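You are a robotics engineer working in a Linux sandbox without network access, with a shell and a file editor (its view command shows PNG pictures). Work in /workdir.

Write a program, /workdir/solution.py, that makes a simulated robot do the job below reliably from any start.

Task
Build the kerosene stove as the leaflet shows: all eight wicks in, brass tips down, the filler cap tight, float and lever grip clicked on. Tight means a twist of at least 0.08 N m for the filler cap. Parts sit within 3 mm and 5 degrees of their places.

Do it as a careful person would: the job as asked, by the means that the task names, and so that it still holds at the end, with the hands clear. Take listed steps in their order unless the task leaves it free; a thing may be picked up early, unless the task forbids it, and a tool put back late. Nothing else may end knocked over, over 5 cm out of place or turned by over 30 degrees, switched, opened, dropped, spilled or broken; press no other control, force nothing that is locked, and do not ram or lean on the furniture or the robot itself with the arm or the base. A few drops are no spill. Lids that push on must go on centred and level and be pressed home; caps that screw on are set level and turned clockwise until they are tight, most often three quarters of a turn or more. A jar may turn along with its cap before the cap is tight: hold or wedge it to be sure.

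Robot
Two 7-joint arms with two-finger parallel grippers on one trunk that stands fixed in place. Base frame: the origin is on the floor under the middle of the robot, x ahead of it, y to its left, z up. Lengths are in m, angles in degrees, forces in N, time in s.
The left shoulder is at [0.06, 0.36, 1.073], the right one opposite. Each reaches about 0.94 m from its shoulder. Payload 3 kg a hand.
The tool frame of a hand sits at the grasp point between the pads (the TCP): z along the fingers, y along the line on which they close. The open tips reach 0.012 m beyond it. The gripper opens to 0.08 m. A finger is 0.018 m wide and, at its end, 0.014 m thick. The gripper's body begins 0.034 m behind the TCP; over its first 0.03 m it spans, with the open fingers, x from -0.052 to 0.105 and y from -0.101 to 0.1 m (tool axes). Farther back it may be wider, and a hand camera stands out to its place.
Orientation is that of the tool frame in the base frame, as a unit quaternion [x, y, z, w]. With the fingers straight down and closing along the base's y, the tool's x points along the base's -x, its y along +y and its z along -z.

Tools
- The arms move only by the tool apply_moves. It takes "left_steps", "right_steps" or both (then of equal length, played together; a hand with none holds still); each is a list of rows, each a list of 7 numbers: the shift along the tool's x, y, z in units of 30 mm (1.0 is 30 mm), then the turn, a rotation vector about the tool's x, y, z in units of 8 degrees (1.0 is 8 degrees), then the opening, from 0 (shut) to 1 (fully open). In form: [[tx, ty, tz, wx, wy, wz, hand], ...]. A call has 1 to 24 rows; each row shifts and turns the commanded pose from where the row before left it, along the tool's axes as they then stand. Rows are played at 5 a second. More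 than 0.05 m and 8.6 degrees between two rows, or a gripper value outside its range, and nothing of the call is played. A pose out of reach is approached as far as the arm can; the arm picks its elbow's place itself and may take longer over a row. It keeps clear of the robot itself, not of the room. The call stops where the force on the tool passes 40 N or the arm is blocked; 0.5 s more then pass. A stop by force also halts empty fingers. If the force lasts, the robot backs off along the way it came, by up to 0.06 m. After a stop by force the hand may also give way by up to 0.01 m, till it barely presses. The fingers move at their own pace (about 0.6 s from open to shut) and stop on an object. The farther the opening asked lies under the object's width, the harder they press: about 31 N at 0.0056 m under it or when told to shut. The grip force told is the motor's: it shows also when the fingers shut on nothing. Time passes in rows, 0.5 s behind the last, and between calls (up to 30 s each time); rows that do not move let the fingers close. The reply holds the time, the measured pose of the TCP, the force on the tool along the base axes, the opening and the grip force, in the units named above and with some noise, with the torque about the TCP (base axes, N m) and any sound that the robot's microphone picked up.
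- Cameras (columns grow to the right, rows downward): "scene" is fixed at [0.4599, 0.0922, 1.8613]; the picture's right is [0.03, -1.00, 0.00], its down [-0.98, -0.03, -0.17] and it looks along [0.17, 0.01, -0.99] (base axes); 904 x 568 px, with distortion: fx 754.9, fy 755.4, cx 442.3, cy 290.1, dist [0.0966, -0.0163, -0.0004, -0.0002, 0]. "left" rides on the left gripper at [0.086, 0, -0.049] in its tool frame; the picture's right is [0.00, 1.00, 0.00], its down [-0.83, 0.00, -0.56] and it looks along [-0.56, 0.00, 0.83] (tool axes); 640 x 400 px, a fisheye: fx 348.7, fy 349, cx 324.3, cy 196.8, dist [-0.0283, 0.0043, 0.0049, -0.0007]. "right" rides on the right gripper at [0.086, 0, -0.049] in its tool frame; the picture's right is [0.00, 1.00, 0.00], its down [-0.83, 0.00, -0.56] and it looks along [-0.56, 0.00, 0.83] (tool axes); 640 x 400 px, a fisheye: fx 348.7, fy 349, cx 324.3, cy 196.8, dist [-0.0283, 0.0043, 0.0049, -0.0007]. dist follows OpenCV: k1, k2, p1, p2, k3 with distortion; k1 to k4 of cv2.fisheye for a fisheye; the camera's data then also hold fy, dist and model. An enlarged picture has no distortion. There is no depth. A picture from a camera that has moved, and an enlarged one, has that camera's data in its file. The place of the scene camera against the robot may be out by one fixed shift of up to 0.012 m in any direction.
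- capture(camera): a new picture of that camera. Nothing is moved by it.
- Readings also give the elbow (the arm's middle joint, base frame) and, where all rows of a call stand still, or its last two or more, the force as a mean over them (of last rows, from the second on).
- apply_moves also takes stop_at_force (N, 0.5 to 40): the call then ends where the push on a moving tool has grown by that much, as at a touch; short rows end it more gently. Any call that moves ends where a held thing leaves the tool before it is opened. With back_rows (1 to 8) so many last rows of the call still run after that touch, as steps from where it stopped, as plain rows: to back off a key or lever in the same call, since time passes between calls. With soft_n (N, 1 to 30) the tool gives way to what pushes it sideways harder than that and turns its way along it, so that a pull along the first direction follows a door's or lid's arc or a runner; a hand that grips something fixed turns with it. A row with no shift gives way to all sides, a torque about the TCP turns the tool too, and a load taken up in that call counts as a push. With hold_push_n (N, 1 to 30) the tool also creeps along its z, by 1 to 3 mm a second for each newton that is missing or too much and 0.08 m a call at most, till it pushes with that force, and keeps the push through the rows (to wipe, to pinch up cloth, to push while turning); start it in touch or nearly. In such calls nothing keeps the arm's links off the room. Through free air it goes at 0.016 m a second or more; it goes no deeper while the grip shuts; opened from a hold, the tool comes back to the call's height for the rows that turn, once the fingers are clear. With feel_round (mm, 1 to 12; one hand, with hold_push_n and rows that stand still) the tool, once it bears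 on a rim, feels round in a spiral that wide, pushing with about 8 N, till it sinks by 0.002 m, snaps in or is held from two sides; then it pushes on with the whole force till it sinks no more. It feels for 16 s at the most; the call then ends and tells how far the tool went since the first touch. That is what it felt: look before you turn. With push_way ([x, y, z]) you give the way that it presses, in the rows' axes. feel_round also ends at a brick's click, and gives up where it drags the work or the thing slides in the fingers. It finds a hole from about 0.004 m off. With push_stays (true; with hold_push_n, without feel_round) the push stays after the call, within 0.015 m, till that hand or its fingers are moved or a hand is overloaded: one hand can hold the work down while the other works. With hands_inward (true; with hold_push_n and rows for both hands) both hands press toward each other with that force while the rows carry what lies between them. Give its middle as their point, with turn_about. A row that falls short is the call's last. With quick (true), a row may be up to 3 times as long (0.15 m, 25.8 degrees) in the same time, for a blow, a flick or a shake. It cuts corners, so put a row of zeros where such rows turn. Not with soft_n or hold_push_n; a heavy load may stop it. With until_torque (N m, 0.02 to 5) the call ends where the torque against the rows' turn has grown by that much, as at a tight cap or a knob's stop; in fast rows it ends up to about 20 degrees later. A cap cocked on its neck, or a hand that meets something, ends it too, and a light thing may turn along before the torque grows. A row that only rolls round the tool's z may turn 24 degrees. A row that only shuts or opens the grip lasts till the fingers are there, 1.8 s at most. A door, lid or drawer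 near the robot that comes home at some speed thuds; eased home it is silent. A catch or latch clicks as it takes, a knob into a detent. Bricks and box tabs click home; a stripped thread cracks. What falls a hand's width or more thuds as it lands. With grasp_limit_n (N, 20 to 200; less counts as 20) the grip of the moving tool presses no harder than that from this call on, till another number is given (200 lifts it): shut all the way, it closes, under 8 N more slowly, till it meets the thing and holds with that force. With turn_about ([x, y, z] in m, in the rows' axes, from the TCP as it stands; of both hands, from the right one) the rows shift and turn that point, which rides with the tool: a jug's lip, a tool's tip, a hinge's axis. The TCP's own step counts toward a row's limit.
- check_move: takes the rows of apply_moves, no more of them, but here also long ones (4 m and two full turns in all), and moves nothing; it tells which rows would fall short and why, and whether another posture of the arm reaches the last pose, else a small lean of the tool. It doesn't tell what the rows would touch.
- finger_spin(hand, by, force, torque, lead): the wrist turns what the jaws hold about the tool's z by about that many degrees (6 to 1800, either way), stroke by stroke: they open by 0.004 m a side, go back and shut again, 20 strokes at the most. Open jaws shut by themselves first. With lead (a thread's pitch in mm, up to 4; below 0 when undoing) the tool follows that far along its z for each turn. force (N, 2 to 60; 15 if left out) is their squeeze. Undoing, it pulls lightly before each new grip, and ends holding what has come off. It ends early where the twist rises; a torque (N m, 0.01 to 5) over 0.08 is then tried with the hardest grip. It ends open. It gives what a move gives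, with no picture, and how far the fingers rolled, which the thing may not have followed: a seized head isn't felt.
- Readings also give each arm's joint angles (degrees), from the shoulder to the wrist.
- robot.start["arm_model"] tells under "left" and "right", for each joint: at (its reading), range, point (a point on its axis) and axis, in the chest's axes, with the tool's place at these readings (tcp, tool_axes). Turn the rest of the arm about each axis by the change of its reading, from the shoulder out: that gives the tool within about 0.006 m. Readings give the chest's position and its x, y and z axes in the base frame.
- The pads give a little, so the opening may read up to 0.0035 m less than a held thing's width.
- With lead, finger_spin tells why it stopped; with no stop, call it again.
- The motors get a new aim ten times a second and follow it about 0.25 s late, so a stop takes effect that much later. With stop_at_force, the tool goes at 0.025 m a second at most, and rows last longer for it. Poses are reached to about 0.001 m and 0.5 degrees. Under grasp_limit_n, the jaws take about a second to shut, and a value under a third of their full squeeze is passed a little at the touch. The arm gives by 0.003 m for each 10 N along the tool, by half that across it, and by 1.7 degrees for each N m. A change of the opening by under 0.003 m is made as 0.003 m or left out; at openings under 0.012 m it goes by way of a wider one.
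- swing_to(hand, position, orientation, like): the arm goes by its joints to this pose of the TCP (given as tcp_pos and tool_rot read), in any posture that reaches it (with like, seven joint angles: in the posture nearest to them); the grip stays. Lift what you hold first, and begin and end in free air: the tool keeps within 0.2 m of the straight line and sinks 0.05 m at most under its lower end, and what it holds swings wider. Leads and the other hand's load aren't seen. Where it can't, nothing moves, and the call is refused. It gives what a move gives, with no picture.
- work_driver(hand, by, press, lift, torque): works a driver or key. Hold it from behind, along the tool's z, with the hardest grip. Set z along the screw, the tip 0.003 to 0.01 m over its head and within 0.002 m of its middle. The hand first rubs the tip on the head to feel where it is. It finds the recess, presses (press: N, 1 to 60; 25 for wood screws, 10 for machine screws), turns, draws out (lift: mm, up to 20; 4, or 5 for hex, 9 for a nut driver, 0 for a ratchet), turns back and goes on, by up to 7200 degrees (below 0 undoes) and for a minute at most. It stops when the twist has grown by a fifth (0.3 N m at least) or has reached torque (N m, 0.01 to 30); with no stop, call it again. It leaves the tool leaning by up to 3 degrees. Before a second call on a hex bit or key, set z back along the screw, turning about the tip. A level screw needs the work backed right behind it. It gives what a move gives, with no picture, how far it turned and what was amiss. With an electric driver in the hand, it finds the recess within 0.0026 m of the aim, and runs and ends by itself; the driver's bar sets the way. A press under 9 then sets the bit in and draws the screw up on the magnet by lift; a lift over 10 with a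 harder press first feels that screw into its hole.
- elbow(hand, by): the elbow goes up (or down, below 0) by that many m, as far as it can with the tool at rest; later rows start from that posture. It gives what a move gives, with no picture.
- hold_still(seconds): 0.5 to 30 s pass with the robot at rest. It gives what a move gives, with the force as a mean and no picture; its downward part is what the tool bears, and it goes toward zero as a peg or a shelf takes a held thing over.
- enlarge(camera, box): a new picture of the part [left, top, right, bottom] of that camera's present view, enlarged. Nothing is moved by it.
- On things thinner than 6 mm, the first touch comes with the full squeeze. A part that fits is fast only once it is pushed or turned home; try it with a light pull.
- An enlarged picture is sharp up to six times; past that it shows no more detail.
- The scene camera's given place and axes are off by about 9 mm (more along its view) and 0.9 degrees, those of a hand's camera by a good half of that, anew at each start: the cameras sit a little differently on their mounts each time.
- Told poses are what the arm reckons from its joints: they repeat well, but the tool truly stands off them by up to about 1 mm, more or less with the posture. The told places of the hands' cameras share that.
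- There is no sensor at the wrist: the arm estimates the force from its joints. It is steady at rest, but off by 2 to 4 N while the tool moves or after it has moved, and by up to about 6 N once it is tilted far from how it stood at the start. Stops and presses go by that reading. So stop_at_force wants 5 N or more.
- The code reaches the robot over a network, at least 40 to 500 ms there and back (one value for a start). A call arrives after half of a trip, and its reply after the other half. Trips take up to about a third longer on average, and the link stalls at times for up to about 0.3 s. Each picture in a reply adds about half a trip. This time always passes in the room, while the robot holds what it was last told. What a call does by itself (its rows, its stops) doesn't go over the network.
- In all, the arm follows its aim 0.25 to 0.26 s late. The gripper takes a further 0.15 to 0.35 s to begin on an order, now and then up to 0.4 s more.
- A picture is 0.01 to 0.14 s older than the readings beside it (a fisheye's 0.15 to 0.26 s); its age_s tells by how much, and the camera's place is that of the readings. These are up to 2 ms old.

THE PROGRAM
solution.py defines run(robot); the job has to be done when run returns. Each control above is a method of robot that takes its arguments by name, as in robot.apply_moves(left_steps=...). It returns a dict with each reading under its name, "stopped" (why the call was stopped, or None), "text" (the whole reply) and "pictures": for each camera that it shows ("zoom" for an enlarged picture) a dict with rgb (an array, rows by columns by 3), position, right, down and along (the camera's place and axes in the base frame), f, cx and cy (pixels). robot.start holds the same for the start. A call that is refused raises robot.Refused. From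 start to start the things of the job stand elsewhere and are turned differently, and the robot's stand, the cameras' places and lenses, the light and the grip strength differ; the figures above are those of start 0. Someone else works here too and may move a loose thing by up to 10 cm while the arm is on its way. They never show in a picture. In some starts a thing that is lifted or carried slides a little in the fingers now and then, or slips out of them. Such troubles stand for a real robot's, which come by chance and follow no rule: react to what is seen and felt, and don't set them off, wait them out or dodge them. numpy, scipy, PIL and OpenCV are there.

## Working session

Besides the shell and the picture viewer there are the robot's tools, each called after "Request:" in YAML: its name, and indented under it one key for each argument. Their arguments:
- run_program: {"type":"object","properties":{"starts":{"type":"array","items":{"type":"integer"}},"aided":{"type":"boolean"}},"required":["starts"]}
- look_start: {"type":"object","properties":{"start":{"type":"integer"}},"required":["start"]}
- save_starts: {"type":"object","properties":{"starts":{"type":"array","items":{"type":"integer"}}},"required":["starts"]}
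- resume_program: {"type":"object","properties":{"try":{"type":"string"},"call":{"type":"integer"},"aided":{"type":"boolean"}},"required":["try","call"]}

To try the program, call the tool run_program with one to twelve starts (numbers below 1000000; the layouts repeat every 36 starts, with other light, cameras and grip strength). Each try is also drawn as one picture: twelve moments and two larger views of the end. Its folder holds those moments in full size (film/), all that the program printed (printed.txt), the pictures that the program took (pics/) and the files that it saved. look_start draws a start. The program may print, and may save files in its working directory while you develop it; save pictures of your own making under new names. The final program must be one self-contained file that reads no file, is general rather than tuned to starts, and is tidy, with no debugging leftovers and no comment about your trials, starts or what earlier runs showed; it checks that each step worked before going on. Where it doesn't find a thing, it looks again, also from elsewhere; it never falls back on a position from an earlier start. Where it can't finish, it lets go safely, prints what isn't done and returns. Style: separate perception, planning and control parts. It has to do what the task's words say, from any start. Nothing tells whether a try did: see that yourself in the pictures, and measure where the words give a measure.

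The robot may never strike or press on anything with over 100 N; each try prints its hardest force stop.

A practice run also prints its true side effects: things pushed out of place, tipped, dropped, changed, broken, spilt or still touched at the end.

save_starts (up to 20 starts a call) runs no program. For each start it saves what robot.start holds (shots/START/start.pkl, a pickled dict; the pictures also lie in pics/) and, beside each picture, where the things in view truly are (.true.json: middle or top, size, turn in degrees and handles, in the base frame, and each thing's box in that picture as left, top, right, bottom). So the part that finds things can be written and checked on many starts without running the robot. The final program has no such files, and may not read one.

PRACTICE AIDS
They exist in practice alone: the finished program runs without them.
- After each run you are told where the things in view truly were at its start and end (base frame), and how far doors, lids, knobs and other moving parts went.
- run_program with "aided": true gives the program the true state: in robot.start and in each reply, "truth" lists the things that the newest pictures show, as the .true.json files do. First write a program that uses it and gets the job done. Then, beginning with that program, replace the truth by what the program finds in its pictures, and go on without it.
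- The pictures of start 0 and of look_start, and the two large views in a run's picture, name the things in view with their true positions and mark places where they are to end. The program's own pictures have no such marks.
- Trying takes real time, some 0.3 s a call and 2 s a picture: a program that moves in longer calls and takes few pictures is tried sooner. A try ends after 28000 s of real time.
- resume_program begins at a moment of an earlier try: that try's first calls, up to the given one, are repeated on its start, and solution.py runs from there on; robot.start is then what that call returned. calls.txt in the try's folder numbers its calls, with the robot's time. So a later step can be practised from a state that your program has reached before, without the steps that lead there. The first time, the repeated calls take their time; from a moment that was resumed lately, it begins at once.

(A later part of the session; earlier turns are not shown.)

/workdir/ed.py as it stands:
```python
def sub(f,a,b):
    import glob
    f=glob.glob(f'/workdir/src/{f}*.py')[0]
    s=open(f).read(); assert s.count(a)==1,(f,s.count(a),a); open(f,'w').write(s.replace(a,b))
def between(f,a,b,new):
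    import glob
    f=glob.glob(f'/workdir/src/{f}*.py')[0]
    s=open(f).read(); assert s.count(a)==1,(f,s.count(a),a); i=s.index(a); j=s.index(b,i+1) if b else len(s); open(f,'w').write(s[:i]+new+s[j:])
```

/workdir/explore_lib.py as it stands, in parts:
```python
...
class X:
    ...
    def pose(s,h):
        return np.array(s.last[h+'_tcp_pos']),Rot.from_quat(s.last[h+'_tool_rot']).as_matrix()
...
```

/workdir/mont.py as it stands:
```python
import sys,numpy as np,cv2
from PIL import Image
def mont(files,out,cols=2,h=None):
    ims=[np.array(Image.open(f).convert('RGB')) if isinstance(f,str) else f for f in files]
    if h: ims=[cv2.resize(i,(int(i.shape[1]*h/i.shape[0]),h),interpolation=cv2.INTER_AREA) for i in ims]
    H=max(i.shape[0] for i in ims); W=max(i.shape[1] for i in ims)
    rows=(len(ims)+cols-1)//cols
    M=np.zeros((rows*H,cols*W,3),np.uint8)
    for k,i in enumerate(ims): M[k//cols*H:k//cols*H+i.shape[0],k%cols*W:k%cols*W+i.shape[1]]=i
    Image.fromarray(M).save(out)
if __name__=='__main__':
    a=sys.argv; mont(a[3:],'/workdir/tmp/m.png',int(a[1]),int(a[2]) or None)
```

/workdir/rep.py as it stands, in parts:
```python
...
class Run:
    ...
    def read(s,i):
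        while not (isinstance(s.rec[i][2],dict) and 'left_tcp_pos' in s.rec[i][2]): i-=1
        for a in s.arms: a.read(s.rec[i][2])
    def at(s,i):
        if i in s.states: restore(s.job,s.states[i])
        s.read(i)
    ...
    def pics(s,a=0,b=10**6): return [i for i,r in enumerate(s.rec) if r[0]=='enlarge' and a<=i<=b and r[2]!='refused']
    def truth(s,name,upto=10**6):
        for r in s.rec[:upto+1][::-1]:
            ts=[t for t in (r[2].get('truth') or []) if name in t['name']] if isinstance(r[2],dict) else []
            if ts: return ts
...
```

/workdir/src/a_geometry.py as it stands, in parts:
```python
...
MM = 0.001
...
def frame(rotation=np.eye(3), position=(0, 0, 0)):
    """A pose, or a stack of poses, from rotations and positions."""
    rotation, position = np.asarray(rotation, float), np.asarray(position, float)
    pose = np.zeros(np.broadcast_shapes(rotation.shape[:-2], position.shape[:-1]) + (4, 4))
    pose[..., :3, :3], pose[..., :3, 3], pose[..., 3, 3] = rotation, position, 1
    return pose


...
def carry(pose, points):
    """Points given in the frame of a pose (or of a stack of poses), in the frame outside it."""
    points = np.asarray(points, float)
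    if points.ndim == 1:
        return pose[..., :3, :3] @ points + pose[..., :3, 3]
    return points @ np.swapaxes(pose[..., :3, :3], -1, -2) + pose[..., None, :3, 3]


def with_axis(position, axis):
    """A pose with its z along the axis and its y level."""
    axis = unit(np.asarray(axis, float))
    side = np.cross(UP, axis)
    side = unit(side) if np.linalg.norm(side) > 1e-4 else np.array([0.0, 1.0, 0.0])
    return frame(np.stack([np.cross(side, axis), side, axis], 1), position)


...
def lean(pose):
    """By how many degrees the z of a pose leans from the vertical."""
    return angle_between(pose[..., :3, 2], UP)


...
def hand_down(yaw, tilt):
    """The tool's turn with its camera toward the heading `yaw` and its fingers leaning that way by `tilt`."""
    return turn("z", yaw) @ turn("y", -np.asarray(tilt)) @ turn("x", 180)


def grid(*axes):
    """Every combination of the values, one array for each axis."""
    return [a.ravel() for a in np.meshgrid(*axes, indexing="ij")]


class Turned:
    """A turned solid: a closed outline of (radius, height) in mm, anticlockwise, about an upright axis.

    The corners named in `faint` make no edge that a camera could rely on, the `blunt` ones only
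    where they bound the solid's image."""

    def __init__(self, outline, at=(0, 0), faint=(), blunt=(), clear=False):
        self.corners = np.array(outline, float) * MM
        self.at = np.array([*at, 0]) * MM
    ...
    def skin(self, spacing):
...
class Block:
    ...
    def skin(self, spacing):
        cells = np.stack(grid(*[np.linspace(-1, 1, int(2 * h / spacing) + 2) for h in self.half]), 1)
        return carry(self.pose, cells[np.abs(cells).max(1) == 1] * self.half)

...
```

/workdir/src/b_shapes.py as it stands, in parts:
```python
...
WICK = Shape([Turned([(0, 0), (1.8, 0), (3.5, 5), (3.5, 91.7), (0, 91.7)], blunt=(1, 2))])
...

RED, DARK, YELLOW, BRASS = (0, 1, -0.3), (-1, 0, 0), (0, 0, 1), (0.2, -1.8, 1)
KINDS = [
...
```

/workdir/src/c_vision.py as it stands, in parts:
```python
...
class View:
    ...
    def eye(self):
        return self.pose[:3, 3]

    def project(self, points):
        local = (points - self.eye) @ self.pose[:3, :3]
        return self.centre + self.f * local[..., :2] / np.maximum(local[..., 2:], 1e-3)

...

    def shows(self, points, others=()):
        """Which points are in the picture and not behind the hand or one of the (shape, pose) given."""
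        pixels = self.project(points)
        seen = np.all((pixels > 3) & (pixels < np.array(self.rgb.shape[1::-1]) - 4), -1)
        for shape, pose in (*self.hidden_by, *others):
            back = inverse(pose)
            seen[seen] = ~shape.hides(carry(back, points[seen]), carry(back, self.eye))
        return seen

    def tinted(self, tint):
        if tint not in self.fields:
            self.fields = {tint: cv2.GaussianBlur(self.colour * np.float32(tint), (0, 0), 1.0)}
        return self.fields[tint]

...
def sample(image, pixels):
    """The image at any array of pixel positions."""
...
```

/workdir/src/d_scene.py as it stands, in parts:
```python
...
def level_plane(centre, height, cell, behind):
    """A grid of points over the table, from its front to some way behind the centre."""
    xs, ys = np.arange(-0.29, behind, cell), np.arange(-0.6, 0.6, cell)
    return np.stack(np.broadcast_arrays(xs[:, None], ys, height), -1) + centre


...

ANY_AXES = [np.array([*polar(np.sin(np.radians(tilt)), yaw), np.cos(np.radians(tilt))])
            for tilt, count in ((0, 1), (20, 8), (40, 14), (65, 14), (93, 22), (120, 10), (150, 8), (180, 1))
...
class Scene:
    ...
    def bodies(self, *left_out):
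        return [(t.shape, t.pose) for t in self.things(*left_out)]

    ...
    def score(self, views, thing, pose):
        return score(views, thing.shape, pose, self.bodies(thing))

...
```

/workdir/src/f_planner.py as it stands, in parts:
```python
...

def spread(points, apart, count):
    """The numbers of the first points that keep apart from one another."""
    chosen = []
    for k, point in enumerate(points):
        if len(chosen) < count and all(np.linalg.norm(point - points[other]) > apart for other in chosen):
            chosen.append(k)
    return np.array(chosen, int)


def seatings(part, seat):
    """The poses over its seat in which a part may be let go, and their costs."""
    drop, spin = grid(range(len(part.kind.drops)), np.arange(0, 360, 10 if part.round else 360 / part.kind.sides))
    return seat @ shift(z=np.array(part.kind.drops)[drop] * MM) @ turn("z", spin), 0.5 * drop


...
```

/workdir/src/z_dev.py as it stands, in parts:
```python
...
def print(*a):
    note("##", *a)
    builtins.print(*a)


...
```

View /workdir/tmp/m.png

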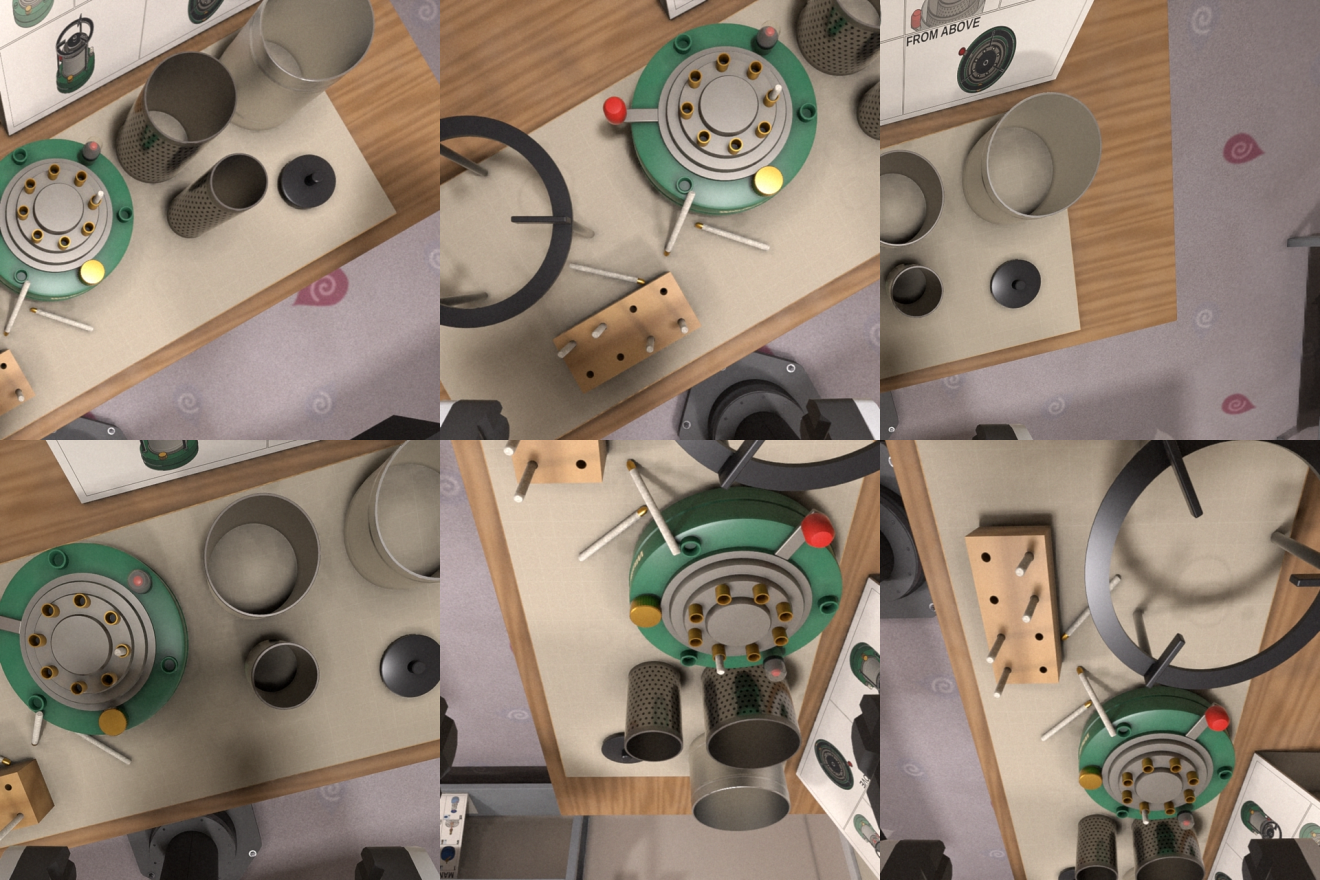

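```bash
cd /workdir; python - <<'EOF'
from ed import *
sub('c','''    def shows(self, points, others=()):
        """Which points are in the picture and not behind the hand or one of the (shape, pose) given."""
        pixels = self.project(points)
        seen = np.all((pixels > 3) & (pixels < np.array(self.rgb.shape[1::-1]) - 4), -1)
''','''    def frames(self, pixels):
        return np.all((pixels > 3) & (pixels < np.array(self.rgb.shape[1::-1]) - 4), -1)

    def shows(self, points, others=()):
        """Which points are in the picture and not behind the hand or one of the (shape, pose) given."""
        seen = self.frames(self.project(points))
''')
sub('d','''ANY_AXES = [''','''def white_ridges(views, points):
    """How clearly the views have something narrow and white at each of the points."""
    total, seen_by = np.zeros(points.shape[:-1], np.float32), np.zeros(points.shape[:-1], np.float32)
    for view in views:
        disc = cv2.getStructuringElement(cv2.MORPH_ELLIPSE, (int(13 * MM * view.f / (view.eye[2] - points[..., 2].min())),) * 2)
        ridges = cv2.morphologyEx(view.tinted((1, 1, 1)) @ np.float32(WHITE), cv2.MORPH_TOPHAT, disc)
        ridges = cv2.morphologyEx(ridges, cv2.MORPH_OPEN, np.ones((len(disc) // 4,) * 2))
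        pixels = view.project(points)
        seen = view.frames(pixels)
        total[seen] += sample(np.minimum(ridges, 0.25), pixels[seen])
        seen_by += seen
    return total / (seen_by + 1)


def wick_places(views, centre, others, count):
    """The likeliest poses of a wick that lies or leans anywhere among the other things, whichever end its tip is."""
    cell = 3 * MM
    room = np.stack([level_plane(centre, height, cell, 0.13) for height in np.arange(-7 * MM, 0.105, cell)], 2)
    ridges = white_ridges(views, room)

    def cells(points):
        return tuple(np.moveaxis(np.clip(np.round((points - room[0, 0, 0]) / cell).astype(int), 0, np.array(ridges.shape) - 1), -1, 0))

    taken = np.vstack([carry(pose, shape.skin(cell)) for shape, pose in others])
    for beside in np.stack(grid(*[(-cell, 0, cell)] * 3), 1):
        ridges[cells(taken + beside)] = 0
    tilt, yaw = grid(np.arange(10, 91, 4), np.arange(0, 360, 4))
    axes, along = hand_down(yaw, tilt)[:, :3, 2], np.linspace(-0.04, 0.04, 17)[:, None]
    middles, found = room.reshape(-1, 3)[np.argsort(-ridges.ravel())[:1200]], []
    for middle in middles:
        values = np.sqrt(ridges[cells(middle + along * axes[:, None])]).mean(1)
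        found.append((values.max(), with_axis(middle, axes[np.argmax(values)])))
    poses = np.array([pose for _, pose in sorted(found, key=lambda entry: -entry[0])])
    return poses[spread(poses[:, :3, 3], 0.025, count)] @ frame(position=-WICK.middle)


ANY_AXES = [''')
sub('b','RED, DARK, YELLOW, BRASS = (0, 1, -0.3), (-1, 0, 0), (0, 0, 1), (0.2, -1.8, 1)','RED, DARK, YELLOW, BRASS, WHITE = (0, 1, -0.3), (-1, 0, 0), (0, 0, 1), (0.2, -1.8, 1), (1, 0, -0.7)')
s=open('src/f_planner.py').read(); i=s.index('def spread('); j=s.index('def seatings('); sp=s[i:j]; open('src/f_planner.py','w').write(s[:i]+s[j:])
sub('a','class Turned:',sp+'class Turned:')
EOF
cat > tmp/x.py <<'EOF'
from rep import *
import time
R=Run('022_start115'); P=R.pics(417); R.at(416); sc=R.scene
T=R.truth('wick')
W=[p for p in sc.parts if p.name=='wick']
for w in W:
    if min(np.linalg.norm(w.middle-t['centre']) for t in T)>.005: w.pose=None
for V in ([R.view(i) for i in P[-20:-10]],[R.view(i) for i in P[-20:]]):
    t=time.time(); poses=wick_places(V,sc.tank.pose[:3,3],sc.bodies(),8); print(time.time()-t)
    for p in poses:
        m=carry(p,WICK.middle); tt=min(T,key=lambda t:np.linalg.norm(m-t['centre'])); print(m*1e3,round(lean(p)),'err',round(np.linalg.norm(m-tt['centre'])*1e3),tt['tilt'],round(score(V,WICK,p,sc.bodies()),2))
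EOF
python < tmp/x.py; cat tmp/t5a.txt tmp/t5b.txt | grep -c .;  grep '!!!\|Error' tmp/t5a.txt tmp/t5b.txt
```

```text
6.190309762954712
[ 675.26 -173.23  841.98] 162 err 37 0 0.11
[ 702.26 -200.23  847.98] 162 err 60 0 -0.28
[ 621.26 -299.23  763.98] 170 err 145 0 -0.17
[630.26 -53.23 808.98] 154 err 38 48 0.02
[ 654.26 -179.23  781.98] 166 err 31 0 0.01
[624.26  81.77 757.98] 170 err 22 90 0.02
[618.26 -38.23 790.98] 166 err 11 48 0.0
[ 759.26 -119.23  784.98] 162 err 102 0 0.02
7.392541170120239
[ 732.26 -122.23  763.98] 102 err 86 0 0.0
[ 675.26 -170.23  850.98] 146 err 46 0 0.07
[ 759.26 -119.23  781.98] 162 err 103 0 -0.07
[747.26 -95.23 793.98] 158 err 106 0 0.02
[ 684.26 -206.23  841.98] 150 err 53 0 -0.1
[ 672.26 -149.23  763.98] 142 err 46 0 0.0
[ 705.26 -173.23  841.98] 154 err 49 0 0.04
[ 738.26 -155.23  805.98] 150 err 67 0 0.03
59
tmp/t5a.txt:82 213s (lever moved 180) | pot s* l1 | SHOVE lever [ 68 -18] | SHOVE lever [ 0 70] | SHOVE lever [ 0 70] | SHOVE lever [-61 -35] | SHOVE lever [18 68] | SHOVE lever [30 17] | SHOVE lever [19  5] | SHOVE lever [ 43 -25] | SHOVE lever [  0 -70] | SHOVE lever [ 18 -68] | SHOVE lever [-10 -17] | SHOVE lever [-13 -48] | SHOVE lever [18 68] | SHOVE lever [-68  18] | SHOVE lever [-34   9] | SHOVE lever [  0 -70] | SHOVE lever [ 35 -35] | SHOVE lever [35 61] | SHOVE lever [18 68] | SHOVE lever [-49  49] | SHOVE lever [-49  49] | SHOVE lever [-5 19] | SHOVE lever [ 35 -61] | SHOVE lever [-61 -35] | SHOVE lever [-35  35] | pot s* l0 | SHOVE lever [-49  49] | SHOVE lever [-43  25] | SHOVE lever [ 49 -49] | SHOVE lever [13 48] | pot s* l0 | SHOVE lever [19  5] | SHOVE lever [-48 -13] | SHOVE lever [-49 -49] | SHOVE lever [49 49] | SHOVE lever [ 61 -35] | SHOVE lever [-13 -48] | SHOVE lever [-68 -18] | SHOVE lever [-19  -5] | SHOVE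 lever [ -5 -19] | SHOVE lever [34  9] | SHOVE lever [25 25] | SHOVE lever [20  0] UNFINISHED!!!
tmp/t5a.txt:106 230s (lever moved 180) | pot s* l1 | SHOVE lever [18 68] | SHOVE lever [18 68] | SHOVE lever [18 68] | SHOVE lever [18 30] | SHOVE lever [ 18 -68] | SHOVE lever [  0 -70] | SHOVE lever [-18 -68] | SHOVE lever [-70   0] | SHOVE lever [  9 -34] | SHOVE lever [ 61 -35] | SHOVE lever [34  9] | SHOVE lever [14 14] | SHOVE lever [ 0 70] | SHOVE lever [-13  48] | SHOVE lever [  0 -20] | SHOVE lever [ 0 70] | SHOVE lever [-68  18] | SHOVE lever [-49 -49] | SHOVE lever [35 61] | pot s* l4 | SHOVE lever [-19   5] | SHOVE lever [25 43] | SHOVE lever [50  0] | SHOVE lever [19  5] | SHOVE lever [-35 -61] | SHOVE lever [-30 -18] | SHOVE lever [-68 -18] | SHOVE lever [-19   5] | SHOVE lever [ 18 -68] | SHOVE lever [ 10 -17] | SHOVE lever [ 49 -49] | SHOVE lever [-10 -17] | SHOVE lever [-35   0] | SHOVE lever [48 13] | SHOVE lever [68 18] | SHOVE lever [-68 -18] | SHOVE lever [18 68] | SHOVE lever [ 0 35] | SHOVE lever [ 61 -35] | SHOVE lever [  5 -19] | SHOVE lever [-18  68] | SHOVE lever [18 68] | SHOVE lever [-18 -68] UNFINISHED!!!
tmp/t5b.txt:119 238s SHOVE float [-68 -18] | float* r7 28s | float r8 | (fille moved 180) | SHOVE fille [-70   0] | SHOVE fille [-13  48] | SHOVE fille [-35 -61] | SHOVE fille [ 48 -13] | SHOVE fille [49 49] | SHOVE fille [-5 19] | SHOVE fille [70  0] | SHOVE fille [70  0] | pot s* l0 | SHOVE fille [-35 -61] | SHOVE fille [-18 -68] | SHOVE fille [ 49 -49] | SHOVE fille [-68 -18] | SHOVE fille [-18  68] | SHOVE fille [ 0 70] | SHOVE fille [-18 -68] | SHOVE fille [ 61 -35] | SHOVE fille [49 49] | SHOVE fille [18 68] | SHOVE fille [-35  61] | SHOVE fille [ 35 -35] | SHOVE fille [ -5 -19] | SHOVE fille [-70   0] | SHOVE fille [-34   9] | SHOVE fille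 [-35 -61] | SHOVE fille [13 48] | SHOVE fille [10 17] | SHOVE fille [34 -9] | SHOVE fille [-48 -13] | SHOVE fille [-48 -13] | SHOVE fille [-19  -5] | pot s* l0 | SHOVE fille [ 9 34] | SHOVE fille [-17 -10] | SHOVE fille [-61  35] | SHOVE fille [-14  14] | fille* r9 | fille r6 | arc60 UNFINISHED!!!<string>:740: RuntimeWarning: invalid value encountered in sqrt
```

```bash
cd /workdir && pgrep -fa python; cat build.sh; wc -l src/*; tail -5 tmp/t5a.txt tmp/t5b.txt
```

```text
#!/bin/bash
cd /workdir
if [ "$1" = dev ]; then cat src/[a-z]_*.py > solution.py; [ -n "$2" ] && printf "\n$2\n" >> solution.py
else cat src/[a-y]_*.py | python -c "
import sys,re
s=sys.stdin.read()
s=s.replace('\n\ndef DBG(*a):\n    pass\n','')
s=re.sub(r'(?m)^ *DBG\(.*\n','',s)
sys.stdout.write(s)" > solution.py; fi
python -m py_compile solution.py && wc -l solution.py
   296 src/a_geometry.py
   102 src/b_shapes.py
   181 src/c_vision.py
   381 src/d_scene.py
   122 src/e_planning.py
   383 src/f_planner.py
   161 src/g_control.py
   193 src/h_lookout.py
   288 src/y_job.py
   170 src/z_dev.py
  2277 total
```

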